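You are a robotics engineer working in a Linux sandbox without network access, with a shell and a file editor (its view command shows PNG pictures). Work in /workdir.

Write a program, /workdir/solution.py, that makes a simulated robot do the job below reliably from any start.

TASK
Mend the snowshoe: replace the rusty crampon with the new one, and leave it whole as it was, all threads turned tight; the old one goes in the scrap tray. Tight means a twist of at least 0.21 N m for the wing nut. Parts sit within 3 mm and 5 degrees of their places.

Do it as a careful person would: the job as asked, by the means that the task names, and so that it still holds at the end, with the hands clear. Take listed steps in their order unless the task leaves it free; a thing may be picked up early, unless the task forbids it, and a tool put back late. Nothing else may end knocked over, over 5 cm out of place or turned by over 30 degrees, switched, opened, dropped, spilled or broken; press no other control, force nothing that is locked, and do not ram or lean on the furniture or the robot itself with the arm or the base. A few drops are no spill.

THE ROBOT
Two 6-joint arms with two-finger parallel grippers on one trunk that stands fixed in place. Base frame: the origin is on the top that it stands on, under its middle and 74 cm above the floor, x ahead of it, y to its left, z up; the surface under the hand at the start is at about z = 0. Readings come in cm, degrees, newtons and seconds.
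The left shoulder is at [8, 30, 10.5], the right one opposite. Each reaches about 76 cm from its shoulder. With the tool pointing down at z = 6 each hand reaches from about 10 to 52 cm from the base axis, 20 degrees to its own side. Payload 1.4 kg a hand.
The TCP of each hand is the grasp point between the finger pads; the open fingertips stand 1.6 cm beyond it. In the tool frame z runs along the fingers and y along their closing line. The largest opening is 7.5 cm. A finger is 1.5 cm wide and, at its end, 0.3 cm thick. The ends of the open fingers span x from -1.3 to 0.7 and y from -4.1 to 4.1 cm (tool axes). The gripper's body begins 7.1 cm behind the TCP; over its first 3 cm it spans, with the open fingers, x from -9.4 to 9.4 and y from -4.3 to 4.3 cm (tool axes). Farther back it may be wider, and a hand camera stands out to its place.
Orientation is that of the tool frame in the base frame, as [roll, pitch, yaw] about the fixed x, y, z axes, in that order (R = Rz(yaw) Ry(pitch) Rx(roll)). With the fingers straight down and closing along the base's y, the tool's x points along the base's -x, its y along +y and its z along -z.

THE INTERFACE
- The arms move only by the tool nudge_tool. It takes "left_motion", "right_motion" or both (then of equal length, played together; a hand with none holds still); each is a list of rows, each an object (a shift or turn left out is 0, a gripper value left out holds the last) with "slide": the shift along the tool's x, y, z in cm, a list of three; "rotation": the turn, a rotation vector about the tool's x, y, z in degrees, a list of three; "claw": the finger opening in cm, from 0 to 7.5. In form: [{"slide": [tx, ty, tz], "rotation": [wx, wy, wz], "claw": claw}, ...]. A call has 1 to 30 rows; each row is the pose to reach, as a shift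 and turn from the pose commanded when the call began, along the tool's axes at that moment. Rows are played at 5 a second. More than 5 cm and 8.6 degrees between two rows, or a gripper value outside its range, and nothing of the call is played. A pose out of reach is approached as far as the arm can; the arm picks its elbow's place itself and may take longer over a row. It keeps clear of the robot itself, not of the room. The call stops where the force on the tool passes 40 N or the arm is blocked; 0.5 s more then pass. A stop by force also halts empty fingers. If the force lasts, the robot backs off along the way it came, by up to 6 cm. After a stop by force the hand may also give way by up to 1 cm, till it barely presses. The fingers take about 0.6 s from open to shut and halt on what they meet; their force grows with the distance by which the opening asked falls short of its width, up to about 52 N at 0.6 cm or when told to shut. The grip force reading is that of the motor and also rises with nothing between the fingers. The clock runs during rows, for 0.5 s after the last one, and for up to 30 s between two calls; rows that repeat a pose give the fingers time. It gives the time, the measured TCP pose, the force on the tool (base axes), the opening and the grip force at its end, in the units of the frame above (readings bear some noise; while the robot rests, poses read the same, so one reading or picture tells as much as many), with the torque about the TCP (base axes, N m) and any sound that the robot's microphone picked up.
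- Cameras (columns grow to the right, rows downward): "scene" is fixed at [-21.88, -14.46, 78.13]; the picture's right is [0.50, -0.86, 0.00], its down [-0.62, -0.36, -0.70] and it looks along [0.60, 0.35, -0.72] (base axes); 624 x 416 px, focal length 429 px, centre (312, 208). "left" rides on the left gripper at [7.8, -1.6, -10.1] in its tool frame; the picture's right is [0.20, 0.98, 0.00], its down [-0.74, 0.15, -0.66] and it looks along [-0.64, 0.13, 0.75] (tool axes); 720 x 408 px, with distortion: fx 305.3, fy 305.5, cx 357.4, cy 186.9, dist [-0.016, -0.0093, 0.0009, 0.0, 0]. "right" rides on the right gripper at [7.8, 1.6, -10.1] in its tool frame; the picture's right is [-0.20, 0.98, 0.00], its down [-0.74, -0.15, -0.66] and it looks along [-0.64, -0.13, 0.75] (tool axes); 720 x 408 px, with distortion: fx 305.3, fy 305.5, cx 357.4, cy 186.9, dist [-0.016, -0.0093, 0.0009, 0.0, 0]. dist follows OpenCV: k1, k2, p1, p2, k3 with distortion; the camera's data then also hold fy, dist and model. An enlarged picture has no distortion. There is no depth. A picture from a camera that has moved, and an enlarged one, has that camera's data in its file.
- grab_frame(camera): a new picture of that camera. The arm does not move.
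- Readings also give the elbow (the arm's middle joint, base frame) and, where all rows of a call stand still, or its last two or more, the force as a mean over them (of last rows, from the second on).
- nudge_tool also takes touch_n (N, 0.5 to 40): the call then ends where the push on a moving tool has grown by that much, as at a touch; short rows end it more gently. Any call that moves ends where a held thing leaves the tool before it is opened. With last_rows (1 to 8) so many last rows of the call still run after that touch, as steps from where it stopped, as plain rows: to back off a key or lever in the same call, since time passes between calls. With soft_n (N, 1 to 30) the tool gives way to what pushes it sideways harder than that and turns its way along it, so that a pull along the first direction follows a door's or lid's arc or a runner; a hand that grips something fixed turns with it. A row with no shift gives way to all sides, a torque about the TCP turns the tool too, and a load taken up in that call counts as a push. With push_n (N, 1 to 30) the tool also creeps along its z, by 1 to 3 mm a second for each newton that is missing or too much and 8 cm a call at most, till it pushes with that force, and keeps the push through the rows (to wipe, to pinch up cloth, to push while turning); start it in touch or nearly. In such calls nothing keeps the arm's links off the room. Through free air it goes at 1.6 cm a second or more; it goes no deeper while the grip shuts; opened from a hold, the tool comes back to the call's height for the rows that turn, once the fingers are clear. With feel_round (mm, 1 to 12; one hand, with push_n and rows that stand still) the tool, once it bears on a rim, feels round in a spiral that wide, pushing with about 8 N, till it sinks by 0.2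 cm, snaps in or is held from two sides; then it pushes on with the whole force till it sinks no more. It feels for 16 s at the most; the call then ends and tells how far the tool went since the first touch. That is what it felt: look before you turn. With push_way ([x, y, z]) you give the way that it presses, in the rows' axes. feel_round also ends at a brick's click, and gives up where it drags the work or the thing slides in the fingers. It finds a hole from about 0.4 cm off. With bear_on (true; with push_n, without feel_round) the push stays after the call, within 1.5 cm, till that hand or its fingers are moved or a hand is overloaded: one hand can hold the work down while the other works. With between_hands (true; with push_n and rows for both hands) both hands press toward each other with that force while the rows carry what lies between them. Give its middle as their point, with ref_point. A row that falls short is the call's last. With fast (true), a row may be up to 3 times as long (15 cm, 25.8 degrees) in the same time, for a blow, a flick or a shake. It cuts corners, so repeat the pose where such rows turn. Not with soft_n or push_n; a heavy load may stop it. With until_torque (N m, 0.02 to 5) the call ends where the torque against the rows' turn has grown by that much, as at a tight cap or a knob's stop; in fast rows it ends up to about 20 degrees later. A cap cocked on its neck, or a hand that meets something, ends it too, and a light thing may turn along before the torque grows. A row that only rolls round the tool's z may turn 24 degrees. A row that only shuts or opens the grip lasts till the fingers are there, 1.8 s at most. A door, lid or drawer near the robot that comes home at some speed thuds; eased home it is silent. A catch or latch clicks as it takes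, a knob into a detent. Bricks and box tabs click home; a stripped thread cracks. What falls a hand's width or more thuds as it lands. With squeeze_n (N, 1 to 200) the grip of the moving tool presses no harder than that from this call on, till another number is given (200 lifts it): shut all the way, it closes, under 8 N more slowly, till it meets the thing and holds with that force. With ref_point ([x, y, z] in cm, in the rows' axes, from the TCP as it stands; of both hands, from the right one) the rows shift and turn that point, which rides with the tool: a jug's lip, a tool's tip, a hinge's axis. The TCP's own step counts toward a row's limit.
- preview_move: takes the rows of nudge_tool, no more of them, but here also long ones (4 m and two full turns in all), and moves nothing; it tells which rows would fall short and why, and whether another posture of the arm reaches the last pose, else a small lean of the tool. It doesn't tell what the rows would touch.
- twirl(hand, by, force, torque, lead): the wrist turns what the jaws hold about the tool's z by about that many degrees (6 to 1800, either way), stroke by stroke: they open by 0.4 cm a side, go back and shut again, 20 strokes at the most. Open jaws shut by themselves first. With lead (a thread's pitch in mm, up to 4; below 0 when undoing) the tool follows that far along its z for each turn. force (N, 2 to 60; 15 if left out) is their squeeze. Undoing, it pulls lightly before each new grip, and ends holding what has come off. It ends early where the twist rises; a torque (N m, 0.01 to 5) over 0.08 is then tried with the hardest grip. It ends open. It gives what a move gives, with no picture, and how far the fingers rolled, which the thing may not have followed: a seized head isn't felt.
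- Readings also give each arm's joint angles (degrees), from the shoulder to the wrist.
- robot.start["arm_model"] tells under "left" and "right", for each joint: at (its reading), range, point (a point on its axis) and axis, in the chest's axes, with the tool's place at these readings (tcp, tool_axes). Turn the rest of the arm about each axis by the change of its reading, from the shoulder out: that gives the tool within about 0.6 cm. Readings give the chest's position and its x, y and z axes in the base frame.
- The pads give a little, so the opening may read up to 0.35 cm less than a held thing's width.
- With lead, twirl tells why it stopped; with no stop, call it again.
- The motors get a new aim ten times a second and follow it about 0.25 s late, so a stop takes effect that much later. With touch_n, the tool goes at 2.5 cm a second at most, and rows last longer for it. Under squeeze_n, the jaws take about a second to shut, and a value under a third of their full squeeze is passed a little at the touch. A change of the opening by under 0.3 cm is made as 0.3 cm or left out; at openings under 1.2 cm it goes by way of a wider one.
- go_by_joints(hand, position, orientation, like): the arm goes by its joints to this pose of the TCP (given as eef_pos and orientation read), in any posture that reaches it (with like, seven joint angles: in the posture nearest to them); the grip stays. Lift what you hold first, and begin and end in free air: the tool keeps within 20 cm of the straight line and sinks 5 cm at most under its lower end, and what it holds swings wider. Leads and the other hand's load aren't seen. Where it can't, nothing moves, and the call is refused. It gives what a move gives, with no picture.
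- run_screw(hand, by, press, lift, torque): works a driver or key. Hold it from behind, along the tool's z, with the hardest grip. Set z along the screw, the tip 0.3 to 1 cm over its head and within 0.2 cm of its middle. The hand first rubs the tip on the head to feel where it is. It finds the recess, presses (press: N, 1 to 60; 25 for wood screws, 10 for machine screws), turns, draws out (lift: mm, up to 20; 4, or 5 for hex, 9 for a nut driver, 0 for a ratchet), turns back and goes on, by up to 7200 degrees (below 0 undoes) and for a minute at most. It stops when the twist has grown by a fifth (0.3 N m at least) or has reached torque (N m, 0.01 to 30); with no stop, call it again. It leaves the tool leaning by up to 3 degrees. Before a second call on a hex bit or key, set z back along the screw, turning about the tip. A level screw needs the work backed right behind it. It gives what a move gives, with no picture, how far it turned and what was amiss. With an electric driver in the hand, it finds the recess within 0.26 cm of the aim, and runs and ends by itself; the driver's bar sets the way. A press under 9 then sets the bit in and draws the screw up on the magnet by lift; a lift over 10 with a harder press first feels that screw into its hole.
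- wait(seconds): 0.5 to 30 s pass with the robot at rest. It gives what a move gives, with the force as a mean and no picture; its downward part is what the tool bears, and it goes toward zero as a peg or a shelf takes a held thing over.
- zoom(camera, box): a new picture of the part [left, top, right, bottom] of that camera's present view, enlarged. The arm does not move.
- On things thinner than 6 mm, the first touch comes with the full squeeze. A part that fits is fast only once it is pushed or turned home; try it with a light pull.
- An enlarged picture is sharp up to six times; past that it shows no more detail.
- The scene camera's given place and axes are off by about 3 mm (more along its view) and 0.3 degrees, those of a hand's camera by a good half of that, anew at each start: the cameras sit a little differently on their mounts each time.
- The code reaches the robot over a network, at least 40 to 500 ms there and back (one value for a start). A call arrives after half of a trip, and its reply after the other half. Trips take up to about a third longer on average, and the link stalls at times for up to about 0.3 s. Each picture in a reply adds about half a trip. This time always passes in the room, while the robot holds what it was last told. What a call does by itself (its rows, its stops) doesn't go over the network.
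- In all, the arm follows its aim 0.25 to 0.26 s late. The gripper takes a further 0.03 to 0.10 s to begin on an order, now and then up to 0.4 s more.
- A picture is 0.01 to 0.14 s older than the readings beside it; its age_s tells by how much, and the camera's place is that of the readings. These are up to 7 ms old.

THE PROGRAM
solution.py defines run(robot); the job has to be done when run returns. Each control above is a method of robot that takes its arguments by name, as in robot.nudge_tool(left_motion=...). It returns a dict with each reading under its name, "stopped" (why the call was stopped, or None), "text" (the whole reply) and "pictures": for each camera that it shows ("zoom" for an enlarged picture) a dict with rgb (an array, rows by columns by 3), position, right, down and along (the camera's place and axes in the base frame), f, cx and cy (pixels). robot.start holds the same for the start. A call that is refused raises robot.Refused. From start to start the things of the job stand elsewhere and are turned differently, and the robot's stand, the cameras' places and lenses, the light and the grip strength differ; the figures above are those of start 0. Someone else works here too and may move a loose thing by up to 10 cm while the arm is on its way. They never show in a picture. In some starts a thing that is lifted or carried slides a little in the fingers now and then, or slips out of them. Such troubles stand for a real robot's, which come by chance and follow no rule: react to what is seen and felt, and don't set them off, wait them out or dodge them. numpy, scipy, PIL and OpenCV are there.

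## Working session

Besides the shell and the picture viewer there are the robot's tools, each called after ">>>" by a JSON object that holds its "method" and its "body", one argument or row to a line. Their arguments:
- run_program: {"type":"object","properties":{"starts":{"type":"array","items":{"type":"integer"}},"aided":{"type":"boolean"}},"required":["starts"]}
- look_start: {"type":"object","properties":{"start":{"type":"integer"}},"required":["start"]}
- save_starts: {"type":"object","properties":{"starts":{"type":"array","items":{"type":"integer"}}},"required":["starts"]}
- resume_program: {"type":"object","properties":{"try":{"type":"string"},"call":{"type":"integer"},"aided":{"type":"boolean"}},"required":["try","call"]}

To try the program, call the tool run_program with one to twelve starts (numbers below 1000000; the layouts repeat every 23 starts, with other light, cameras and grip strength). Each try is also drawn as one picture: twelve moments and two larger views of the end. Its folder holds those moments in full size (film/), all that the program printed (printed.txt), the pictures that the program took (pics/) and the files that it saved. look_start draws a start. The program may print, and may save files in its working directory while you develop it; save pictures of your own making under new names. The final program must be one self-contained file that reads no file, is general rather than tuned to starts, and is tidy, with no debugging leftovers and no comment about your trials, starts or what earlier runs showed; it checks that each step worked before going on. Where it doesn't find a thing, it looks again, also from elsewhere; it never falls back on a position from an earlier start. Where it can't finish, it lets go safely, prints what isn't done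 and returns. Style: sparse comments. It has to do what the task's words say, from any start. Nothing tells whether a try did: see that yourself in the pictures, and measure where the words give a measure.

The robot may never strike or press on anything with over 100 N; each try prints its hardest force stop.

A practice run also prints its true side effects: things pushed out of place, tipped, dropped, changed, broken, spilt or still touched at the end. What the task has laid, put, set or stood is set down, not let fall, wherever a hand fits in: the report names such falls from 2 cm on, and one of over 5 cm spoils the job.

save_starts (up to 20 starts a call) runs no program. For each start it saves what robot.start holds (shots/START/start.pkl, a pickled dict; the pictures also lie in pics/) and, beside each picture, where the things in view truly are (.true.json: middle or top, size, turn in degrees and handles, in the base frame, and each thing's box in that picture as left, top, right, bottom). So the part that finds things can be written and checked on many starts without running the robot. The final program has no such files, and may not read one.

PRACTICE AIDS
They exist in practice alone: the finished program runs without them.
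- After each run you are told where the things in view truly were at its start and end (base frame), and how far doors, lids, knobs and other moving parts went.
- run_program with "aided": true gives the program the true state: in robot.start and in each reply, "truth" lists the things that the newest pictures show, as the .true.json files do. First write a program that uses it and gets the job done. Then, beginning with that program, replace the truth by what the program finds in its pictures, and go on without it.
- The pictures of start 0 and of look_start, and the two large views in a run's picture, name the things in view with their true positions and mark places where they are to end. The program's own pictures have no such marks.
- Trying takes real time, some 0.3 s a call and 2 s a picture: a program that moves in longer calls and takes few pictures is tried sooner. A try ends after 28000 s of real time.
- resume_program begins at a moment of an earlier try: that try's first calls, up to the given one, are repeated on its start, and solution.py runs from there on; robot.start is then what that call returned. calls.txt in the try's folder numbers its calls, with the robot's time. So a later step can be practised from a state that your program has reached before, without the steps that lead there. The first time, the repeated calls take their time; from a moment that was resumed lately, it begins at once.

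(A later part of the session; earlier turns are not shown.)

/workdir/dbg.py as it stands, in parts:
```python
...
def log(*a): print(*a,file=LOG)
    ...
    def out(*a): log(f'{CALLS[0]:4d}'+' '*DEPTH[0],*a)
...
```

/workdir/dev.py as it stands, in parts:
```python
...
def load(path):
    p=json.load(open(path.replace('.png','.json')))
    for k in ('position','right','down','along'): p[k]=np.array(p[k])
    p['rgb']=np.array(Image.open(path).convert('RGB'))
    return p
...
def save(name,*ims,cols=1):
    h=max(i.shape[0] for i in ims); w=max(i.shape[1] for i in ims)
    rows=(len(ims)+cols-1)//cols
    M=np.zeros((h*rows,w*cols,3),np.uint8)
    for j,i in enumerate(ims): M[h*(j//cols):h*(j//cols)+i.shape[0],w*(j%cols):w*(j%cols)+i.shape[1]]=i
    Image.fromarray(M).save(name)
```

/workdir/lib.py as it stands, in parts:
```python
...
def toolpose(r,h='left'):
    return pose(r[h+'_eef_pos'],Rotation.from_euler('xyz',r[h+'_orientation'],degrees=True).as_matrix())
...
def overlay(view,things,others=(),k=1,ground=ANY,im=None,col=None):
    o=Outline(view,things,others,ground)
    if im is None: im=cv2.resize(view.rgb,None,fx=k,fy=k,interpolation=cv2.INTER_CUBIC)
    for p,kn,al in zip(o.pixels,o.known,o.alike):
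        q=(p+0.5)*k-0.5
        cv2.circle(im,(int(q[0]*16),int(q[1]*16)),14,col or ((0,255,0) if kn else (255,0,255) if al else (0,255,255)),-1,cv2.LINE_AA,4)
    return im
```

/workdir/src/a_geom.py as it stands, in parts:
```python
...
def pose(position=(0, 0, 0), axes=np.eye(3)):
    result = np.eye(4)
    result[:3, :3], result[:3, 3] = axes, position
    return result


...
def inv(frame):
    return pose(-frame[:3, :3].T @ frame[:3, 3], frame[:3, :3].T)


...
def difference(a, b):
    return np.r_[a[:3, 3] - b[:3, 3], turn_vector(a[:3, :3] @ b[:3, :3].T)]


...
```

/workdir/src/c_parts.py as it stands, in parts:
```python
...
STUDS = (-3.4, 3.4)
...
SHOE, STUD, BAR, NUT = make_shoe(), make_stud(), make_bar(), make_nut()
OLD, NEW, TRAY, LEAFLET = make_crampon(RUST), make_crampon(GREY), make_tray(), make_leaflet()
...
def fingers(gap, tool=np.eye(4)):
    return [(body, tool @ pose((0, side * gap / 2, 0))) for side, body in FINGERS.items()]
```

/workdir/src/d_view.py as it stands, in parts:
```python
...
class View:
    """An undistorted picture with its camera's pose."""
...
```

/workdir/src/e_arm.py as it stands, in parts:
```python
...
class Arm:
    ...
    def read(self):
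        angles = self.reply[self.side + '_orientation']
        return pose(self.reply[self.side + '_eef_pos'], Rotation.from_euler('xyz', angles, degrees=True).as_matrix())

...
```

```bash
cd /workdir; ls runs | tail -4; ls runs/014_start22; awk '/park/{f=1} f' runs/014_start22/log.txt | grep -v ' \. l' | awk '/unscrew/{s=1} /park/{s=0} !s' | cut -c1-150 | head -150
```

```text
013_start5
014_start13
014_start22
014_start5
calls.txt
film
film.png
log.txt
pics
printed.txt
solution.py
states.pkl
  94 park wing nut
  94  travel
  94   route 9 0.8
  95  line_up wing nut 0.3
  97    learn 0.88 [ 0.09 -0.03  0.02 -0.09 -0.21  0.22] left [-0.02 -0.02 -0.02]
  97   in hand 0.79 [-0.13 -0.03 -0.15 -0.64 -2.28  0.18] -> [-9.18 -1.99  0.9   2.47  0.13 -0.03]
  99    learn 0.87 [ 0.03 -0.06 -0.02 -0.09 -0.21  0.  ] left [-0.   -0.01 -0.  ]
  99   in hand 0.84 [-0.14 -0.03 -0.12 -0.72 -2.34 -0.19] -> [-9.38 -2.4   0.87  0.26 -0.28  0.34]
 100  release wing nut
 101  lift 2.81
 103   learn 0.87 [ 0.07  0.05 -0.02  0.02 -0.2   0.3 ] left [-0.   -0.01  0.01]
 103  standing 0.87 [-9.4  -2.37 -0.68  0.    0.   -0.09]
 187 park wing nut
 187  travel
 187   route 9 1.5
 188  line_up wing nut 0.3
 190    learn 0.78 [ 0.12 -0.06  0.07 -0.69  0.04 -0.1 ] left [-0.01 -0.01  0.02]
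 190   in hand 0.85 [-0.17 -0.02 -0.23 -0.67 -0.76 -0.25] -> [-9.17  2.58  0.91  0.14 -0.86 -0.05]
 191  release wing nut
 192  lift 2.96
 194   learn 0.75 [ 0.04 -0.03 -0.05 -0.49 -0.1  -0.18] left [-0.02 -0.05  0.01]
 194  standing 0.93 [-9.25  2.57 -0.68  0.    0.    0.37]
 194 take_from_shoe clamp bar 90
 194  travel 3.4
 194   route 9 0.8
 197   learn 0.78 [ 0.    0.14  0.05 -0.05  0.08 -0.3 ] left [-0.02 -0.04 -0.03]
 197  standing 0.95 [ 0.04 -0.    0.3   0.    0.    0.32]
 199   learn 0.76 [ 0.02  0.04 -0.02  0.14 -0.09  0.2 ] left [ 0.01 -0.    0.01]
 199  standing 0.95 [0.05 0.01 0.3  0.   0.   0.52]
 200  shut clamp bar
 202   learn 0.75 [ 0.03 -0.11  0.02  0.41  0.36  0.47] left [-0.01  0.05  0.01]
 202  in hand 0.9 [-0.08 -0.01 -0.08  0.45 -2.93  0.24] -> [0.01 0.05 0.31 2.19 0.28 0.88]
 202  lift 2.78
 203 park clamp bar
 203  travel
 203   route 13 0.8
 204  line_up clamp bar 0.3
 206    learn 0.79 [-0.16  0.2  -0.14 -1.1  -1.89 -0.52] left [ 0.09 -0.27  0.22]
 206   in hand 0.88 [-0.04  0.   -0.1   0.53 -3.06  0.24] -> [-19.8   -0.27   0.92   1.92  -0.98  -0.35]
 208    learn 0.84 [-0.09  0.19 -0.3  -1.09 -2.1  -0.85] left [ 0.07 -0.28  0.28]
 208   in hand 0.88 [-0.03 -0.   -0.1   0.51 -3.24  0.2 ] -> [-19.65  -0.02   0.56   2.14  -1.23  -0.9 ]
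 210    learn 0.83 [-0.07  0.14 -0.16 -0.73 -1.52 -0.75] left [ 0.08 -0.19  0.16]
 210   in hand 0.87 [-0.04  0.01 -0.11  0.6  -2.9   0.26] -> [-19.62  -0.18   0.64   0.84  -0.93  -0.68]
 211  release clamp bar
 212  lift 2.97
 214   learn 0.8 [-0.11  0.19 -0.16 -0.61 -1.66 -0.63] left [ 0.12 -0.24  0.19]
 214  standing 0.93 [-19.67   0.08  -0.68   0.     0.    -0.15]
 214 take_from_shoe rusty crampon 0
 214  travel 7.0
 214   route 14 1.8
 217   learn 0.83 [-0.05  0.08 -0.11  0.18  0.23 -0.52] left [-0.02 -0.17  0.04]
 217  standing 0.95 [0.01 0.01 0.   0.   0.   0.41]
 219   learn 0.87 [ 0.02  0.01 -0.06  0.23  0.2   0.11] left [-0.03 -0.15 -0.04]
 219  standing 0.96 [0.03 0.02 0.   0.   0.   0.65]
 220  shut rusty crampon
 222   learn 0.85 [ 0.09 -0.    0.01  0.27  0.19  0.37] left [-0.01 -0.12 -0.04]
 222  in hand 0.97 [-0.27 -0.01 -0.05 -0.03 -0.13  0.49] -> [ 0.06 -0.04  0.02 -0.19  0.22  0.68]
 222  lift 3.12
 223 thread_on rusty crampon
 223  travel
 223   route 2 0.4
 224  line_up rusty crampon 0.06
 228    learn 0.97 [-0.02 -0.13 -0.01  0.15  0.24  0.06] left [-0.03 -0.17  0.  ]
 228   in hand 0.95 [-0.27 -0.01 -0.06  0.04  0.19  0.32] -> [0.01 0.11 2.28 0.13 0.08 0.4 ]
 230    learn 0.95 [ 0.05  0.08 -0.02  0.1   0.19  0.16] left [-0.03 -0.15 -0.04]
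 230   in hand 0.95 [-0.27 -0.01 -0.06  0.03  0.17  0.32] -> [-0.23  0.04  2.33 -0.14  0.2  -0.1 ]
 234    learn 0.96 [ 0.01 -0.06  0.01  0.09  0.13 -0.  ] left [ 0.04 -0.14 -0.01]
 234   in hand 0.95 [-0.27 -0.01 -0.06  0.07  0.18  0.32] -> [-0.18 -0.05  2.2  -0.31  0.1  -0.05]
 238    learn 0.97 [-0.01 -0.04 -0.01  0.01  0.07 -0.03] left [-0.04 -0.17 -0.04]
 238   in hand 0.95 [-0.27 -0.01 -0.07  0.19  0.18  0.3 ] -> [-0.32 -0.01  2.1  -0.51  0.4   0.06]
 240   learn 0.88 [ 0.04 -0.06  0.01  0.28  0.34  0.03] left [-0.02 -0.15 -0.04]
 240  in hand 0.97 [-0.27 -0.01 -0.07  0.2   0.35  0.28] -> [-0.1  -0.03  1.43 -0.18  0.15  0.31]
 241  release rusty crampon
 242  lift 2.73
 244  learn 0.92 [ 0.01  0.04 -0.    0.11  0.05  0.03] left [-0.01 -0.16 -0.03]
 244 standing 0.93 [-0.1  -0.03  0.    0.    0.    0.16]
 244 take_from_shoe clamp bar 90
 244  travel 3.4
 244   route 15 1.2
 248   learn 0.82 [-0.19  0.33 -0.17 -0.19 -2.23 -0.04] left [ 0.13 -0.21  0.28]
 248  standing 0.93 [-19.69   0.07  -0.68   0.     0.     0.1 ]
 250   learn 0.82 [-0.08  0.2  -0.23 -0.51 -2.02 -0.59] left [ 0.1  -0.25  0.29]
 250  standing 0.94 [-19.71   0.08  -0.68   0.     0.    -0.14]
 251  shut clamp bar
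 253   learn 0.8 [-0.08  0.13 -0.11 -0.35 -0.94 -0.8 ] left [ 0.03 -0.16  0.09]
 253  in hand 0.94 [-0.06 -0.    0.11 -0.27 -1.97  0.31] -> [-19.76   0.11  -0.62   3.06  -0.16  -1.2 ]
 253  lift 3.63
 254 thread_on clamp bar
 254  travel
 254   route 12 1.1
 255  line_up clamp bar 0.06
 259    learn 0.92 [ 0.08 -0.03 -0.03  0.24 -0.19 -0.18] left [-0.01  0.02  0.01]
 259   in hand 0.86 [-0.05 -0.01  0.09 -0.48 -1.67  0.01] -> [0.08 0.17 2.4  0.01 0.32 0.42]
 262    learn 0.95 [-0.01 -0.04 -0.01  0.2  -0.12 -0.01] left [0.01 0.   0.  ]
 262   in hand 0.89 [-0.01 -0.01  0.08 -0.6  -2.82  0.01] -> [ 0.04  0.    2.25  1.18  0.32 -0.19]
 264   learn 0.92 [-0.   -0.04  0.    0.09  0.08 -0.06] left [-0.01 -0.04 -0.01]
 264  in hand 0.92 [-0.   -0.01  0.07 -0.61 -2.83 -0.  ] -> [-0.   -0.01  1.26 -0.17  0.11  0.01]
 265  release clamp bar
 266  lift 1.6
 268  learn 0.95 [ 0.02  0.02  0.04  0.02 -0.05  0.02] left [-0.    0.01  0.02]
 268 standing 0.96 [-0.01  0.05  0.3   0.    0.    0.12]
 268 take_from_shoe wing nut 90
 268  travel 3.9
 268   route 11 0.8
 271   learn 0.9 [-0.01  0.01 -0.1   0.02  0.05  0.14] left [-0.01  0.03  0.06]
 271  standing 0.86 [-9.38 -2.36 -0.68  0.    0.    0.03]
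 273   learn 0.89 [ 0.03  0.05 -0.03 -0.05 -0.05  0.11] left [ 0.01 -0.04  0.01]
 273  standing 0.86 [-9.38 -2.36 -0.68  0.    0.    0.62]
 274  shut wing nut
 276   learn 0.89 [-0.02 -0.03  0.02 -0.1   0.17 -0.17] left [ 0.02 -0.01 -0.03]
 276  in hand 0.9 [-0.   -0.01 -0.   -0.36 -0.53 -0.3 ] -> [-9.42 -2.36 -0.65  0.29  0.22  0.76]
 276  lift 3.78
 277 thread_on wing nut
 277  travel
 277   route 4 1.1
 278  line_up wing nut 0.06
 282    learn 0.91 [-0.04 -0.05  0.07  0.06 -0.13 -0.06] left [ 0.   -0.03  0.01]
 282   in hand 0.92 [-0.01 -0.01  0.05 -0.37 -1.25  0.09] -> [-3.35  0.02  2.32  1.1  -0.07 -0.04]
 284   learn 0.92 [-0.02  0.02 -0.    0.08 -0.12  0.04] left [0.01 0.   0.01]
 284  in hand 0.93 [-0.05  0.01  0.06 -0.33 -1.   -0.51] -> [-3.44  0.05  1.28 -0.54  0.35  1.33]
 285  release wing nut
 286  lift 1.68
 289  learn 0.92 [ 0.04  0.07 -0.03 -0.01  0.09  0.19] left [-0.01 -0.02 -0.02]
 289 on stud 0.88 [-3.41  0.01  1.37  0.    0.18  1.01]
 289 take_from_shoe wing nut 90
 289  travel 3.9
 289   route 4 0.2
 292   learn 0.81 [-0.35 -2.94 -0.08  0.74 -0.77  0.2 ] left [ 0.09  0.44 -0.  ]
 292  standing 0.92 [-9.26  2.56 -0.68  0.    0.    0.87]
 294   learn 0.89 [-0.13 -0.47 -0.    0.8  -0.74  0.4 ] left [ 0.09  0.05 -0.02]
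 294  standing 0.88 [-9.23  2.57 -0.68  0.    0.    0.46]
 295  shut wing nut
 297   learn 0.92 [-0.05 -0.08  0.02  0.7  -0.44  0.5 ] left [ 0.02 -0.02 -0.01]
 297  in hand 0.86 [ 0.07 -0.    0.01 -0.16 -0.88 -0.05] -> [-9.03  2.59 -0.66  1.16  0.76  0.97]
 297  lift 3.77
 298 thread_on wing nut
 298  travel
 298   route 9 0.7
 299  line_up wing nut 0.06
 303    learn 0.84 [ 0.27 -0.24 -0.25  0.51 -0.49  0.16] left [0.   0.07 0.07]
 303   in hand 0.94 [ 0.04 -0.01  0.03 -0.63 -1.2  -0.46] -> [3.57 0.48 1.99 0.95 0.93 0.85]
 307    learn 0.87 [ 0.03 -0.04 -0.1   0.33 -0.34  0.17] left [-0.02 -0.01  0.01]
 307   in hand 0.95 [ 0.02 -0.01  0.07 -0.95 -1.45 -0.83] -> [3.36 0.19 2.32 0.52 0.73 0.64]
 311    learn 0.88 [ 0.03  0.03 -0.01  0.19 -0.29  0.15] left [-0.03 -0.   -0.01]
 311   in hand 0.86 [ 0.01 -0.02  0.08 -1.19 -2.05 -0.69] -> [3.29 0.06 2.06 0.56 0.51 0.13]
 315    learn 0.87 [-0.01 -0.04 -0.03  0.08 -0.23 -0.01] left [ 0.01  0.02 -0.01]
 315   in hand 0.87 [ 0.   -0.02  0.09 -1.27 -1.83 -0.8 ] -> [ 3.42  0.06  2.28 -0.26  0.43  0.45]
 317   learn 0.86 [-0.03 -0.02 -0.02  0.2  -0.21 -0.02] left [ 0.02 -0.03 -0.01]
 317  in hand 0.97 [ 0.   -0.    0.11 -1.5  -3.1  -0.79] -> [3.34 0.1  1.15 0.79 0.73 0.36]
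 318  release wing nut
```

```bash
cd /workdir; sed -n 1,48p runs/014_start22/log.txt | cut -c1-200; for s in 5 13; do echo; tail -12 runs/014_start$s/log.txt | cut -c1-200; grep -A12 "park clamp" runs/014_start$s/log.txt | grep -v ' \. l' | cut -c1-150; done
```

```text
   0 lift 2
   1  . l 2 at [-19.6    6.05   5.66] 90 lag [-0.11  0.   -0.07 -0.   -0.2  -0.  ] t=1.1 F=[-3.6, 0.3, -1.7] T=[0.02, 0.0, 0.05] gap=7.49 g=0.1 roll=0.5  ["left joints allow a turn about the tool's z 
   1 travel 5
   1  route 12 2.2
   2  . l 11 at [-0.09 -0.18  7.34] 54 lag [-0.19  0.07  0.3  -0.41 -0.46  0.16] t=4.1 F=[3.2, -1.9, 2.6] T=[-0.01, 0.07, 0.02] gap=5.02 g=0.0 roll=0.2  ["left joints allow a turn about the tool's z o
   3  learn 0.93 [ 0.21  0.19 -0.07  2.69 -1.02 -0.31] left [ 0.05 -0.08  0.01]
   3 travel 5
   3  route 9 2.4
   4  . l 8 at [-0.13  0.12  7.39] 123 lag [ 0.13  0.14  0.42  0.17 -0.75 -0.57] t=8.3 F=[-1.9, 0.9, -0.1] T=[0.01, -0.02, -0.01] gap=5.02 g=0.2 roll=62.4  ["left joints allow a turn about the tool's 
   5  learn 0.89 [-0.14 -0.07 -0.01  0.02  0.01 -0.38] left [-0.05 -0.03  0.01]
   5 travel 5
   5  route 10 2.2
   6  . l 9 at [0.05 0.29 7.33] -16 lag [ 0.3  -0.03  0.33 -0.5  -0.57  0.11] t=11.3 F=[1.8, -3.1, 2.1] T=[0.08, 0.02, 0.05] gap=5.02 g=0.1 roll=-63.7  ["left joints allow a turn about the tool's z of
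   7  learn 0.93 [-0.19 -0.1  -0.05 -0.05  0.15 -0.02] left [-0.01 -0.2   0.01]
   7 unscrew wing nut -3.4
   7  travel 5.0
   7   route 9 1.3
   8   . l 8 at [-3.27  0.01  6.31] 89 lag [ 0.05 -0.11  0.27 -0.31 -0.64 -0.68] t=14.1 F=[-2.3, 0.7, -0.9] T=[0.02, -0.01, -0.05] gap=5.02 g=0.1 roll=26.6  ["left joints allow a turn about the tool's
   9  . l 3 at [-3.33  0.16  4.83] 90 lag [ 0.17 -0.06  0.3  -0.23 -0.55 -0.35] t=15.4 F=[0.1, -0.1, 2.5] T=[0.01, 0.03, 0.0] gap=5.05 g=0.1 roll=26.8  ["left joints allow a turn about the tool's z of
  10   learn 0.91 [ 0.05 -0.03  0.1   0.14  0.03  0.04] left [ 0.01 -0.   -0.03]
  10  on stud 0.8 [-3.4   0.02  0.74 -0.06  0.09  0.38]
  11  . l 2 at [-3.39  0.04  3.59] 90 lag [ 0.05 -0.    0.04  0.1  -0.07 -0.41] t=17.0 F=[3.8, -1.9, 1.6] T=[-0.01, 0.05, -0.02] gap=3.93 g=0.1 roll=27.1  ["left joints allow a turn about the tool's z
  11  shut wing nut
  12   . l 1 at [-3.36  0.05  3.57] 90 lag [ 0.07 -0.03  0.03  0.   -0.08 -0.21] t=18.5 F=[3.1, -1.6, 2.0] T=[0.11, 0.0, -0.01] gap=2.9 g=25.5 roll=27.4  ["left joints allow a turn about the tool's z 
  12  twist wing nut -3.4 68.47 15
  13   . l 5 at [-3.41 -0.03  3.56] 158 lag [-0.07 -0.01  0.01  0.12  0.43 -0.8 ] t=20.3 F=[-0.9, -0.5, 0.0] T=[-0.04, -0.19, -0.13] gap=2.9 g=26.0 roll=90.7  ["left joints allow a turn about the tool
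  13  release wing nut
  14   . l 1 at [-3.38  0.04  3.45] 158 lag [ 0.   -0.04 -0.1   0.17  0.28 -0.4 ] t=21.2 F=[2.6, -0.7, 1.5] T=[0.02, 0.04, -0.04] gap=3.89 g=0.0 roll=91.1  ["left joints allow a turn about the tool's 
  15  . l 12 at [-3.44  0.13  4.36] -22 lag [ 0.15  0.02 -0.18  0.36  0.45  0.39] t=24.3 F=[3.8, -2.9, 0.3] T=[-0.04, 0.03, 0.08] gap=5.02 g=0.1 roll=-73.6  ["left joints allow a turn about the tool's
  16   learn 0.89 [ 0.04  0.13 -0.12  0.04 -0.03  0.27] left [-0.   -0.17  0.  ]
  16  on stud 0.84 [-3.39 -0.01  0.78 -0.18 -0.06 66.19]
  17  . l 2 at [-3.53  0.01  3.37] -24 lag [ 0.03  0.11 -0.22  0.48  0.55  0.24] t=25.9 F=[3.7, -2.4, 0.5] T=[0.03, 0.02, 0.03] gap=3.89 g=0.1 roll=-75.5  ["left joints allow a turn about the tool's z
  17  shut wing nut
  18   . l 1 at [-3.51  0.06  3.34] -24 lag [ 0.08  0.09 -0.24  0.23  0.23  0.24] t=27.3 F=[0.4, 0.5, -0.1] T=[0.02, 0.03, -0.02] gap=2.9 g=30.7 roll=-75.5  ["left joints allow a turn about the tool's
  18  twist wing nut -3.4 182.66 15
  19   . l 13 at [-3.08 -0.17  3.3 ] 158 lag [-0.09 -0.19 -0.04  0.11  0.5  -0.65] t=30.6 F=[6.1, -2.0, 2.6] T=[0.19, 0.15, -0.11] gap=2.9 g=30.6 roll=91.7  ["left joints allow a turn about the tool's
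  19  release wing nut
  20   . l 1 at [-3.1  -0.13  3.32] 159 lag [-0.05 -0.17 -0.02  0.    0.2  -0.25] t=31.7 F=[3.0, -1.6, 1.4] T=[0.0, 0.07, -0.01] gap=3.89 g=0.0 roll=92.0  ["left joints allow a turn about the tool's z
  21  . l 12 at [-3.48  0.02  4.36] -21 lag [ 0.04  0.06 -0.18  0.25  0.31  0.5 ] t=34.9 F=[1.7, -0.5, -0.1] T=[-0.02, -0.02, 0.01] gap=5.02 g=0.1 roll=-73.2  ["left joints allow a turn about the tool
  22   learn 0.9 [-0.08  0.03 -0.    0.02 -0.02  0.08] left [-0.06 -0.2   0.01]
  22  on stud 0.87 [  -3.39   -0.01    0.82    0.02   -0.34 -112.33]
  23  . l 2 at [-3.47 -0.02  3.45] -22 lag [ 0.    0.06 -0.18  0.28  0.36  0.3 ] t=36.5 F=[3.0, -2.5, 1.5] T=[-0.03, 0.06, 0.02] gap=3.89 g=0.0 roll=-74.0  ["left joints allow a turn about the tool's 
  23  shut wing nut
  24   . l 1 at [-3.46  0.    3.45] -22 lag [ 0.02  0.05 -0.18  0.24  0.27  0.2 ] t=37.8 F=[2.9, -0.5, -0.4] T=[0.03, 0.15, -0.07] gap=2.9 g=31.2 roll=-74.1  ["left joints allow a turn about the tool'
  24  twist wing nut -3.4 181.18 15
  25   . l 13 at [-3.14 -0.22  3.37] 158 lag [-0.2  -0.18 -0.08 -0.1   0.76 -0.76] t=41.2 F=[4.8, -3.0, 1.8] T=[0.13, 0.13, -0.04] gap=2.9 g=30.8 roll=91.3  ["left joints allow a turn about the tool's
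  25  release wing nut
  26   . l 1 at [-3.17 -0.18  3.34] 159 lag [-0.16 -0.15 -0.11  0.12  0.75 -0.16] t=42.3 F=[1.6, -0.9, 0.0] T=[-0.01, 0.01, -0.02] gap=3.89 g=0.0 roll=91.9  ["left joints allow a turn about the tool's

 266 take_from_shoe clamp bar 90
 266  travel 3.4
 266   route 14 1.1
 267   . l 13 at [-19.84  -0.08   5.45] 88 lag [-0.15  0.08  0.58  0.5  -0.87 -0.28] t=593.9 F=[-1.0, -0.4, 1.9] T=[-0.03, 0.01, -0.04] gap=3.39 g=0.0 roll=-18.2  ["left joints allow a turn about the 
 268  . l 20 at [-19.86   0.06   4.57] 89 lag [ 0.01  0.12  0.21  0.03 -0.38 -0.07] t=598.8 F=[0.2, -0.2, 1.1] T=[0.0, 0.03, -0.01] gap=3.39 g=0.1 roll=-18.2  ["left joints allow a turn about the tool
 269  . l 20 at [-19.7    0.03   4.19] 89 lag [-0.02 -0.04 -0.16 -0.05  0.32 -0.05] t=603.7 F=[1.9, 0.3, -0.2] T=[0.01, 0.03, -0.02] gap=3.39 g=0.1 roll=-17.9  ["left joints allow a turn about the too
 270   learn 0.78 [-0.1   0.11 -0.13 -0.05 -1.41 -0.29] left [ 0.16 -0.11  0.11]
 270  standing 0.96 [-19.59   0.06  -0.68   0.     0.    -1.43]
 271  . l 20 at [-19.59   0.07   3.66] 89 lag [ 0.02 -0.01  0.09 -0.04 -0.12  0.05] t=609.1 F=[-0.4, -0.2, -0.9] T=[0.0, 0.03, 0.0] gap=3.39 g=0.1 roll=-17.7  ["left joints allow a turn about the tool
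 272   learn 0.81 [-0.09  0.44 -0.61 -0.43 -3.44 -0.19] left [ 0.07 -0.43  0.6 ]
 272  standing 0.53 [-19.59   0.06  -0.68   0.     0.    -1.43]
 272  !! take_from_shoe Lost('the clamp bar is not where it was')
 204 park clamp bar
 204  travel
 204   route 12 0.8
 205  line_up clamp bar 0.3
 207    learn 0.82 [-0.08  0.28 -0.28 -0.41 -2.11 -0.66] left [ 0.1  -0.23  0.26]
 207   in hand 0.95 [ 0.05  0.   -0.15 -0.17 -1.74 -0.25] -> [-19.81  -0.18   0.53   2.26  -0.37  -0.51]
 209    learn 0.84 [-0.05  0.38 -0.45 -0.68 -3.02 -0.82] left [ 0.09 -0.36  0.42]
 209   in hand 0.96 [ 0.05  0.   -0.15 -0.16 -1.65 -0.21] -> [-19.82  -0.02   0.44   2.79  -0.74  -0.83]
 211    learn 0.83 [-0.09  0.26 -0.33 -0.43 -2.52 -0.74] left [ 0.11 -0.22  0.3 ]

 247  travel 3.4
 247   route 17 1.1
 248   . l 16 at [-19.56   0.16   5.68] 89 lag [-0.06 -0.06  0.79  0.16 -0.97 -0.36] t=464.6 F=[-6.6, 0.5, -2.9] T=[-0.06, 0.02, -0.05] gap=3.47 g=0.0 roll=-47.3  ["left joints allow a turn about the 
 249  . l 20 at [-19.7    0.09   5.12] 90 lag [0. 0. 0. 0. 0. 0.] t=465.9 F=[3.5, 0.9, 1.7] T=[-0.02, 0.03, -0.03] gap=3.47 g=0.0 roll=-45.4  ['left hand out of reach, approached as far as the arm can
 250  . l 20 at [-19.6    0.16   4.26] 89 lag [0. 0. 0. 0. 0. 0.] t=467.4 F=[-0.3, -0.1, 0.8] T=[0.02, 0.02, 0.03] gap=3.47 g=0.0 roll=-46.9  ['left hand out of reach, approached as far as the arm can
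 251   learn 0.82 [ 0.11  0.31 -0.24 -1.91 -1.32 -0.53] left [-0.09 -0.2   0.29]
 251  standing 0.96 [-19.65   0.13  -0.68   0.     0.    -0.97]
 252  . l 20 at [-19.57   0.01   3.04] 89 lag [-0.14  0.01 -0.52 -0.38  0.93 -0.11] t=472.3 F=[-4.3, -0.1, -1.3] T=[-0.02, -0.02, 0.01] gap=3.47 g=0.2 roll=-47.4  ["left joints allow a turn about the 
 253  . l 20 at [-19.67   0.15   3.59] 89 lag [ 0.03 -0.01  0.02 -0.2   0.01  0.27] t=477.0 F=[-0.9, 0.0, -0.1] T=[0.0, -0.03, 0.03] gap=3.47 g=0.0 roll=-47.1  ["left joints allow a turn about the too
 254   learn 0.82 [ 0.29  0.4  -0.56 -3.15 -1.72 -0.88] left [-0.26 -0.28  0.54]
 254  standing 0.59 [-19.65   0.13  -0.68   0.     0.    -0.97]
 254  !! take_from_shoe Lost('the clamp bar is not where it was')
 203 park clamp bar
 203  travel
 203   route 13 0.7
 204  line_up clamp bar 0.3
 206    learn 0.85 [ 0.27  0.34 -0.43 -2.77 -1.03 -0.75] left [-0.22 -0.22  0.38]
 206   in hand 0.95 [ 0.26 -0.   -0.05 -0.06 -1.7   0.02] -> [-19.85   0.11   0.53   2.81  -1.06  -0.89]
 208    learn 0.83 [ 0.19  0.3  -0.29 -2.37 -0.75 -0.94] left [-0.2  -0.16  0.31]
 208   in hand 0.95 [ 0.26 -0.   -0.06  0.   -1.74  0.04] -> [-19.67   0.08   0.61   2.15  -1.16  -0.94]
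 210    learn 0.82 [ 0.22  0.32 -0.42 -2.72 -1.04 -1.07] left [-0.19 -0.25  0.36]
```

```bash
cd /workdir; cat >> lib.py <<'E'
def states(run):
    f=open(f'/workdir/runs/{run}/states.pkl','rb'); out={}
    while True:
        try: s=pickle.load(f); out[s['call']]=s
        except EOFError: return out
def getview(run,call,st=None):
    from PIL import Image
    j=json.load(open(f'/workdir/runs/{run}/pics/{call:03d}_zoom.json'))
    j['rgb']=np.array(Image.open(f'/workdir/runs/{run}/pics/{call:03d}_zoom.png').convert('RGB'))
    v=View(j); v.given=v.frame
    if st is not None: v.frame,v.tool=st['frame'],st['tool']
    return v
BODY={'rusty crampon':OLD,'new crampon':NEW,'clamp bar':BAR,'wing nut':NUT}
def things_of(st):
    S=st['shoe']
    return [(SHOE,S)]+[(STUD,S@pose((x,0,0))) for x in STUDS]+[(BODY[n],st['tool']@p if a else p) for n,p,a in st['parts'] if p is not None]
def show(run,*calls,k=1,cols=2,out='/workdir/v/a.png',plain=False):
    ss=states(run); ims=[]
    for c in calls:
        st=ss.get(c); v=getview(run,c,st)
        ims.append(overlay(v,things_of(st),fingers(st['gap'],st['tool']),k) if st and not plain else cv2.resize(v.rgb,None,fx=k,fy=k))
    save(out,*ims,cols=cols)
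E
cat runs/014_start5/pics/272_zoom.json; python3 - <<'E'
from lib import *
show('014_start5',270,272,217,228)
l=pickle.load(open('runs/007_start22/log.pkl','rb')); print(type(l),type(l[0]), list(l[0]) if isinstance(l[0],dict) else [type(x) for x in l[0]])
E
```

```text
{"position": [31.57, 28.39, 21.76], "right": [0.9751, 0.221, -0.0206], "down": [0.1762, -0.7144, 0.6772], "along": [0.1349, -0.664, -0.7354], "f": 465.3, "cx": 355.6, "cy": 295.8, "age_s": 0.033}Traceback (most recent call last):
  File "<stdin>", line 2, in <module>
  File "/workdir/lib.py", line 43, in show
    st=ss.get(c); v=getview(run,c,st)
                    ~~~~~~~^^^^^^^^^^
  File "/workdir/lib.py", line 31, in getview
    j=json.load(open(f'/workdir/runs/{run}/pics/{call:03d}_zoom.json'))
                ~~~~^^^^^^^^^^^^^^^^^^^^^^^^^^^^^^^^^^^^^^^^^^^^^^^^^^
FileNotFoundError: [Errno 2] No such file or directory: '/workdir/runs/014_start5/pics/270_zoom.json'
```

```bash
cd /workdir; ls runs/014_start5/pics | grep png | tr '\n' ' '; echo; ls runs/014_start22/pics | grep -c png; du -sh runs; python3 - <<'E'
from lib import *
l=pickle.load(open('runs/007_start22/log.pkl','rb')); print(type(l),type(l[0]), list(l[0]) if isinstance(l[0],dict) else [type(x) for x in l[0]])
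E
```

```text
000_left.png 000_right.png 000_scene.png 003_zoom.png 006_zoom.png 008_zoom.png 012_zoom.png 019_zoom.png 031_zoom.png 039_zoom.png 047_zoom.png 058_zoom.png 066_zoom.png 074_zoom.png 082_zoom.png 089_zoom.png 096_zoom.png 103_zoom.png 109_zoom.png 114_zoom.png 120_zoom.png 125_zoom.png 129_zoom.png 133_zoom.png 139_zoom.png 146_zoom.png 153_zoom.png 160_zoom.png 168_zoom.png 175_zoom.png 181_zoom.png 188_zoom.png 195_zoom.png 201_zoom.png 208_zoom.png 213_zoom.png 218_zoom.png 223_zoom.png 228_zoom.png 232_zoom.png 235_zoom.png 238_zoom.png 241_zoom.png 245_zoom.png 248_zoom.png 250_zoom.png 252_zoom.png 256_zoom.png 260_zoom.png 262_zoom.png 265_zoom.png 272_zoom.png 276_zoom.png 281_zoom.png 285_zoom.png 288_zoom.png 293_zoom.png 298_zoom.png 300_zoom.png 304_zoom.png 306_zoom.png 311_zoom.png 315_zoom.png 317_zoom.png 
80
372M	runs
<class 'tuple'> <class 'dict'> ['stopped', 'text', 'clock', 'left_eef_pos', 'left_orientation', 'left_contact_force', 'left_ft_torque', 'left_finger_gap', 'left_gripper_force', 'left_joint angles', 'left_elbow', 'right_eef_pos', 'right_orientation', 'right_contact_force', 'right_ft_torque', 'right_finger_gap', 'right_gripper_force', 'right_joint angles', 'right_elbow', 'chest position', 'chest axes', 'truth', 'pictures', 'arm_model']
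```

```bash
cd /workdir; python3 - <<'E'
s=open('lib.py').read()
s=s.replace("""    j=json.load(open(f'/workdir/runs/{run}/pics/{call:03d}_zoom.json'))
    j['rgb']=np.array(Image.open(f'/workdir/runs/{run}/pics/{call:03d}_zoom.png').convert('RGB'))
""","""    fs=sorted(glob.glob(f'/workdir/runs/{run}/pics/*_zoom.json'),key=lambda f:int(f.split('/')[-1].split('_')[0]))
    ss=states(run); f=fs[ss[call].get('index',sorted(ss).index(call))]
    j=json.load(open(f))
    j['rgb']=np.array(Image.open(f[:-4]+'png').convert('RGB'))
""")
open('lib.py','w').write(s)
E
python3 - <<'E'
from lib import *
show('014_start5',270,272,217,228)
l=pickle.load(open('runs/007_start22/log.pkl','rb')); print(len(l),[type(x) for x in l], type(l[1][0]))
s=l[0]; M0=inv(toolpose(s))@View(s['pictures']['left']).frame
e=l[1][0]; print([ (type(x), list(x)[:9] if isinstance(x,dict) else None) for x in e] if not isinstance(e,dict) else list(e))
E
```

```text
Traceback (most recent call last):
  File "<stdin>", line 2, in <module>
  File "/workdir/lib.py", line 45, in show
    st=ss.get(c); v=getview(run,c,st)
                    ~~~~~~~^^^^^^^^^^
  File "/workdir/lib.py", line 32, in getview
    ss=states(run); f=fs[ss[call].get('index',sorted(ss).index(call))]
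                         ~~^^^^^^
KeyError: 228
```

View /workdir/v/a.png

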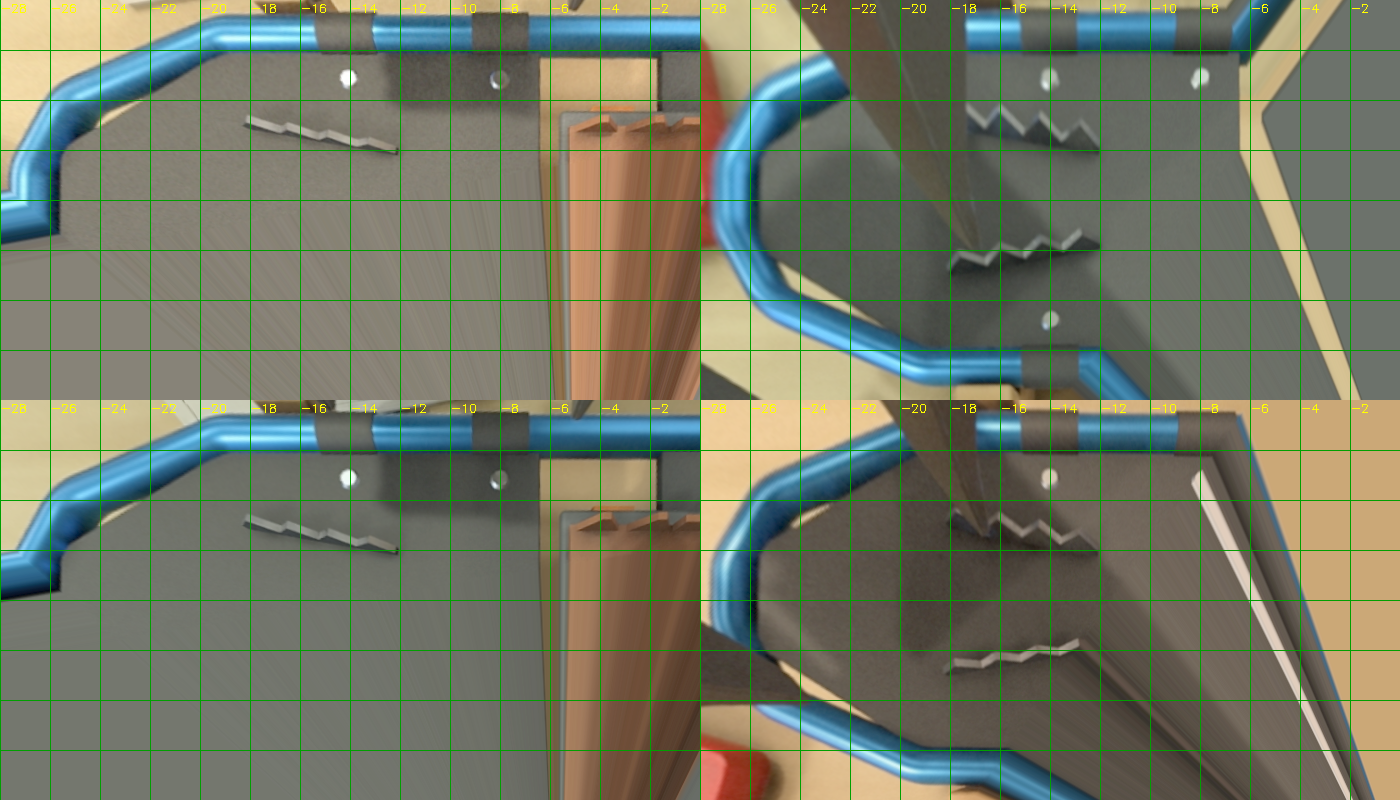

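```bash
cd /workdir; python3 - <<'E'
from lib import *
ks=sorted(states('014_start5')); print(ks[-22:])
show('014_start5',270,272,ks[-11],ks[-7])
l=pickle.load(open('runs/007_start22/log.pkl','rb')); print(len(l),[type(x) for x in l], type(l[1][0]))
s=l[0]; M0=inv(toolpose(s))@View(s['pictures']['left']).frame
e=l[1][0]; print([ (type(x), list(x)[:9] if isinstance(x,dict) else None) for x in e] if not isinstance(e,dict) else list(e))
E
```

```text
[203, 207, 209, 211, 213, 217, 220, 222, 225, 231, 235, 239, 243, 245, 250, 254, 256, 260, 262, 266, 270, 272]
2 [<class 'dict'>, <class 'list'>] <class 'tuple'>
[(<class 'dict'>, ['stopped', 'text', 'clock', 'left_eef_pos', 'left_orientation', 'left_contact_force', 'left_ft_torque', 'left_finger_gap', 'left_gripper_force']), (<class 'dict'>, ['position', 'right', 'down', 'along', 'f', 'cx', 'cy', 'age_s', 'rgb'])]
```

View /workdir/v/a.png

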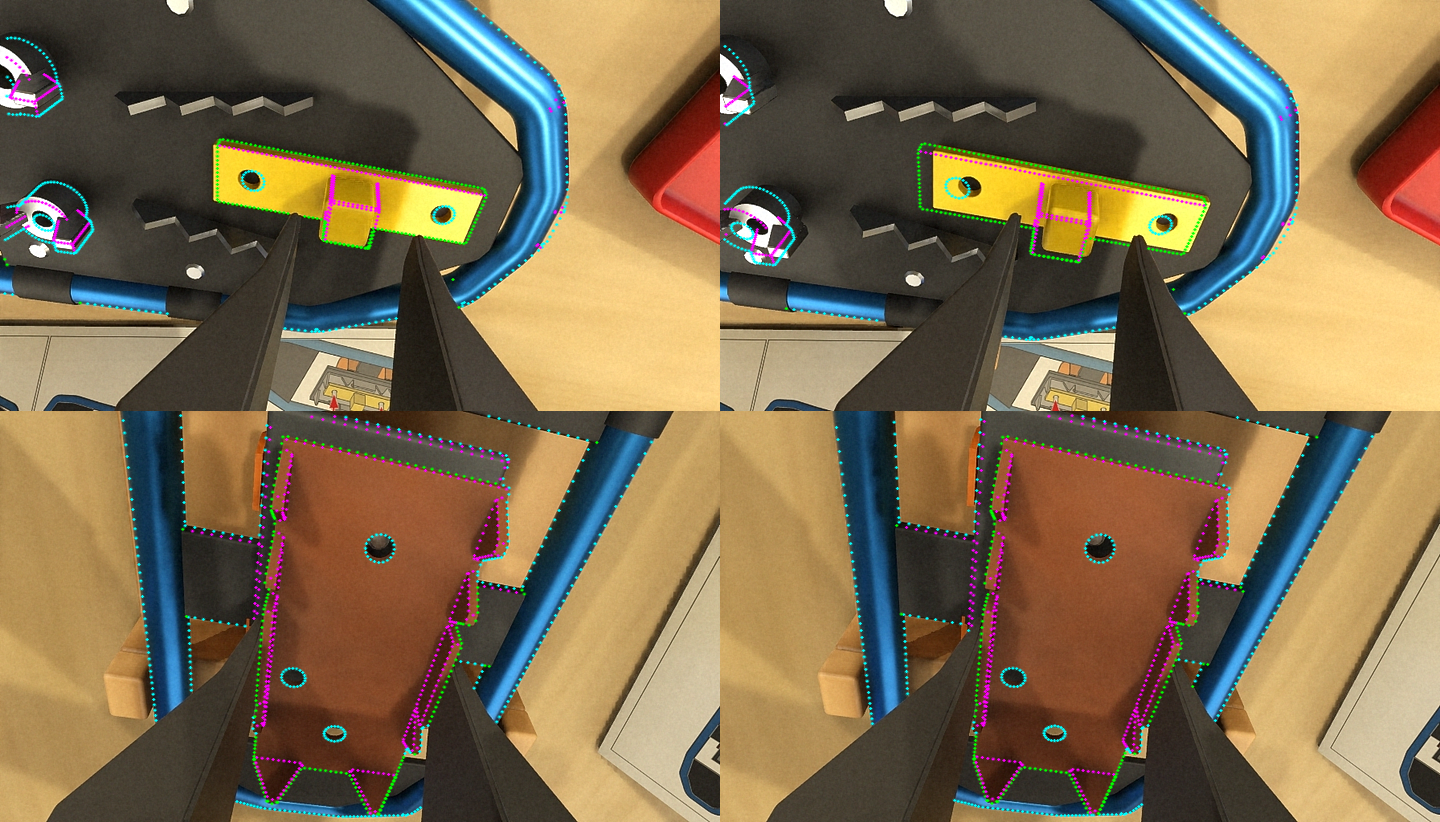

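```bash
cd /workdir; python3 - <<'E'
from lib import *
for run in ('22','5'):
  l=pickle.load(open(f'runs/007_start{run}/log.pkl','rb'))
  s=l[0]; M0=inv(toolpose(s))@View(s['pictures']['left']).frame
  for r,p in l[1][::2]:
    T=toolpose(r); C=View(p).frame
    d=difference(C,T@M0); print(r['left_joint angles'][6],np.round(r['left_joint angles'][0]),d,'tool',T[:3,:3].T@d[:3],T[:3,:3].T@d[3:])
E
```

```text
-82.5 43.0 [ 0.03  0.22  0.   -0.09 -0.06  0.05] tool [ 0.19 -0.1  -0.01] [-0.1  -0.04 -0.05]
-0.3 36.0 [-0.05  0.08  0.01 -0.03 -0.01  0.  ] tool [ 0.09  0.04 -0.01] [ 0.02 -0.02 -0.  ]
82.3 29.0 [ 0.1   0.02 -0.01 -0.06  0.04  0.02] tool [-0.07 -0.07  0.01] [ 0.    0.07 -0.02]
0.5 36.0 [-0.05  0.09  0.   -0.02  0.02  0.03] tool [ 0.09  0.04 -0.  ] [ 0.03  0.01 -0.03]
-82.4 43.0 [ 0.05  0.21  0.01 -0.08  0.05 -0.  ] tool [ 0.19 -0.08 -0.01] [-0.01 -0.1   0.  ]
-14.4 32.0 [-0.03  0.07 -0.02 -0.01 -0.08  0.02] tool [ 0.07  0.02 -0.01] [-0.05 -0.06  0.01]
-1.7 41.0 [-0.    0.07  0.01 -0.22  0.13 -0.17] tool [ 0.05  0.05 -0.01] [ 0.26 -0.05  0.15]
40.7 42.0 [ 0.03  0.03 -0.05  0.03  0.07 -0.04] tool [-0.02  0.03  0.05] [-0.01  0.07  0.04]
61.7 31.0 [ 0.03 -0.02 -0.   -0.04  0.13 -0.09] tool [-0.02 -0.04  0.  ] [-0.03  0.13  0.09]
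8.5 43.0 [ 0.01  0.08 -0.03  0.05 -0.08  0.06] tool [0.04 0.07 0.02] [-0.1  -0.04 -0.04]
-83.6 19.0 [ 0.01  0.18 -0.02 -0.11 -0.04  0.03] tool [ 0.17 -0.03 -0.06] [-0.07 -0.1  -0.  ]
-38.1 32.0 [-0.    0.15  0.01  0.02 -0.04  0.01] tool [ 0.14  0.05 -0.02] [-0.04  0.01 -0.01]
-77.8 25.0 [ 0.02  0.18 -0.02 -0.09 -0.06  0.06] tool [ 0.18 -0.02 -0.04] [-0.09 -0.08 -0.04]
-81.1 28.0 [0.07 0.18 0.01 0.05 0.02 0.02] tool [ 0.2   0.   -0.01] [ 0.03  0.04 -0.02]
-0.2 20.0 [-0.01  0.08  0.04 -0.07  0.07 -0.09] tool [ 0.04  0.07 -0.04] [0.09 0.04 0.09]
81.3 12.0 [ 0.09 -0.03  0.01 -0.06  0.03 -0.02] tool [-0.   -0.09 -0.01] [-0.    0.07  0.02]
0.5 20.0 [-0.02  0.04 -0.02 -0.07  0.02  0.02] tool [0.04 0.03 0.02] [ 0.08 -0.   -0.02]
-80.9 28.0 [ 0.09  0.18 -0.01 -0.03  0.   -0.06] tool [0.21 0.03 0.01] [-0.01 -0.03  0.06]
-15.0 15.0 [-0.    0.08 -0.03 -0.01 -0.01 -0.04] tool [0.05 0.07 0.01] [ 0.01 -0.01  0.03]
-1.2 26.0 [-0.01  0.09 -0.01 -0.   -0.03 -0.08] tool [0.05 0.07 0.  ] [-0.01 -0.03  0.08]
41.0 26.0 [ 0.01  0.01 -0.02 -0.08  0.05 -0.07] tool [-0.01  0.01  0.02] [0.08 0.07 0.05]
60.4 14.0 [ 0.01 -0.02  0.01 -0.09  0.03 -0.08] tool [ 0.   -0.02 -0.01] [0.04 0.08 0.08]
9.7 28.0 [-0.01  0.07 -0.03 -0.02 -0.04  0.02] tool [0.04 0.06 0.02] [-0.   -0.04 -0.02]
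-86.4 -0.0 [ 0.03  0.16 -0.01 -0.01 -0.06 -0.  ] tool [ 0.15  0.03 -0.06] [-0.06 -0.01  0.03]
-38.4 16.0 [-0.    0.13  0.01  0.03  0.02 -0.04] tool [ 0.1   0.07 -0.02] [-0.    0.04  0.04]
-83.1 6.0 [ 0.06  0.14 -0.01  0.01 -0.01 -0.05] tool [ 0.14  0.06 -0.04] [0.   0.01 0.05]
```

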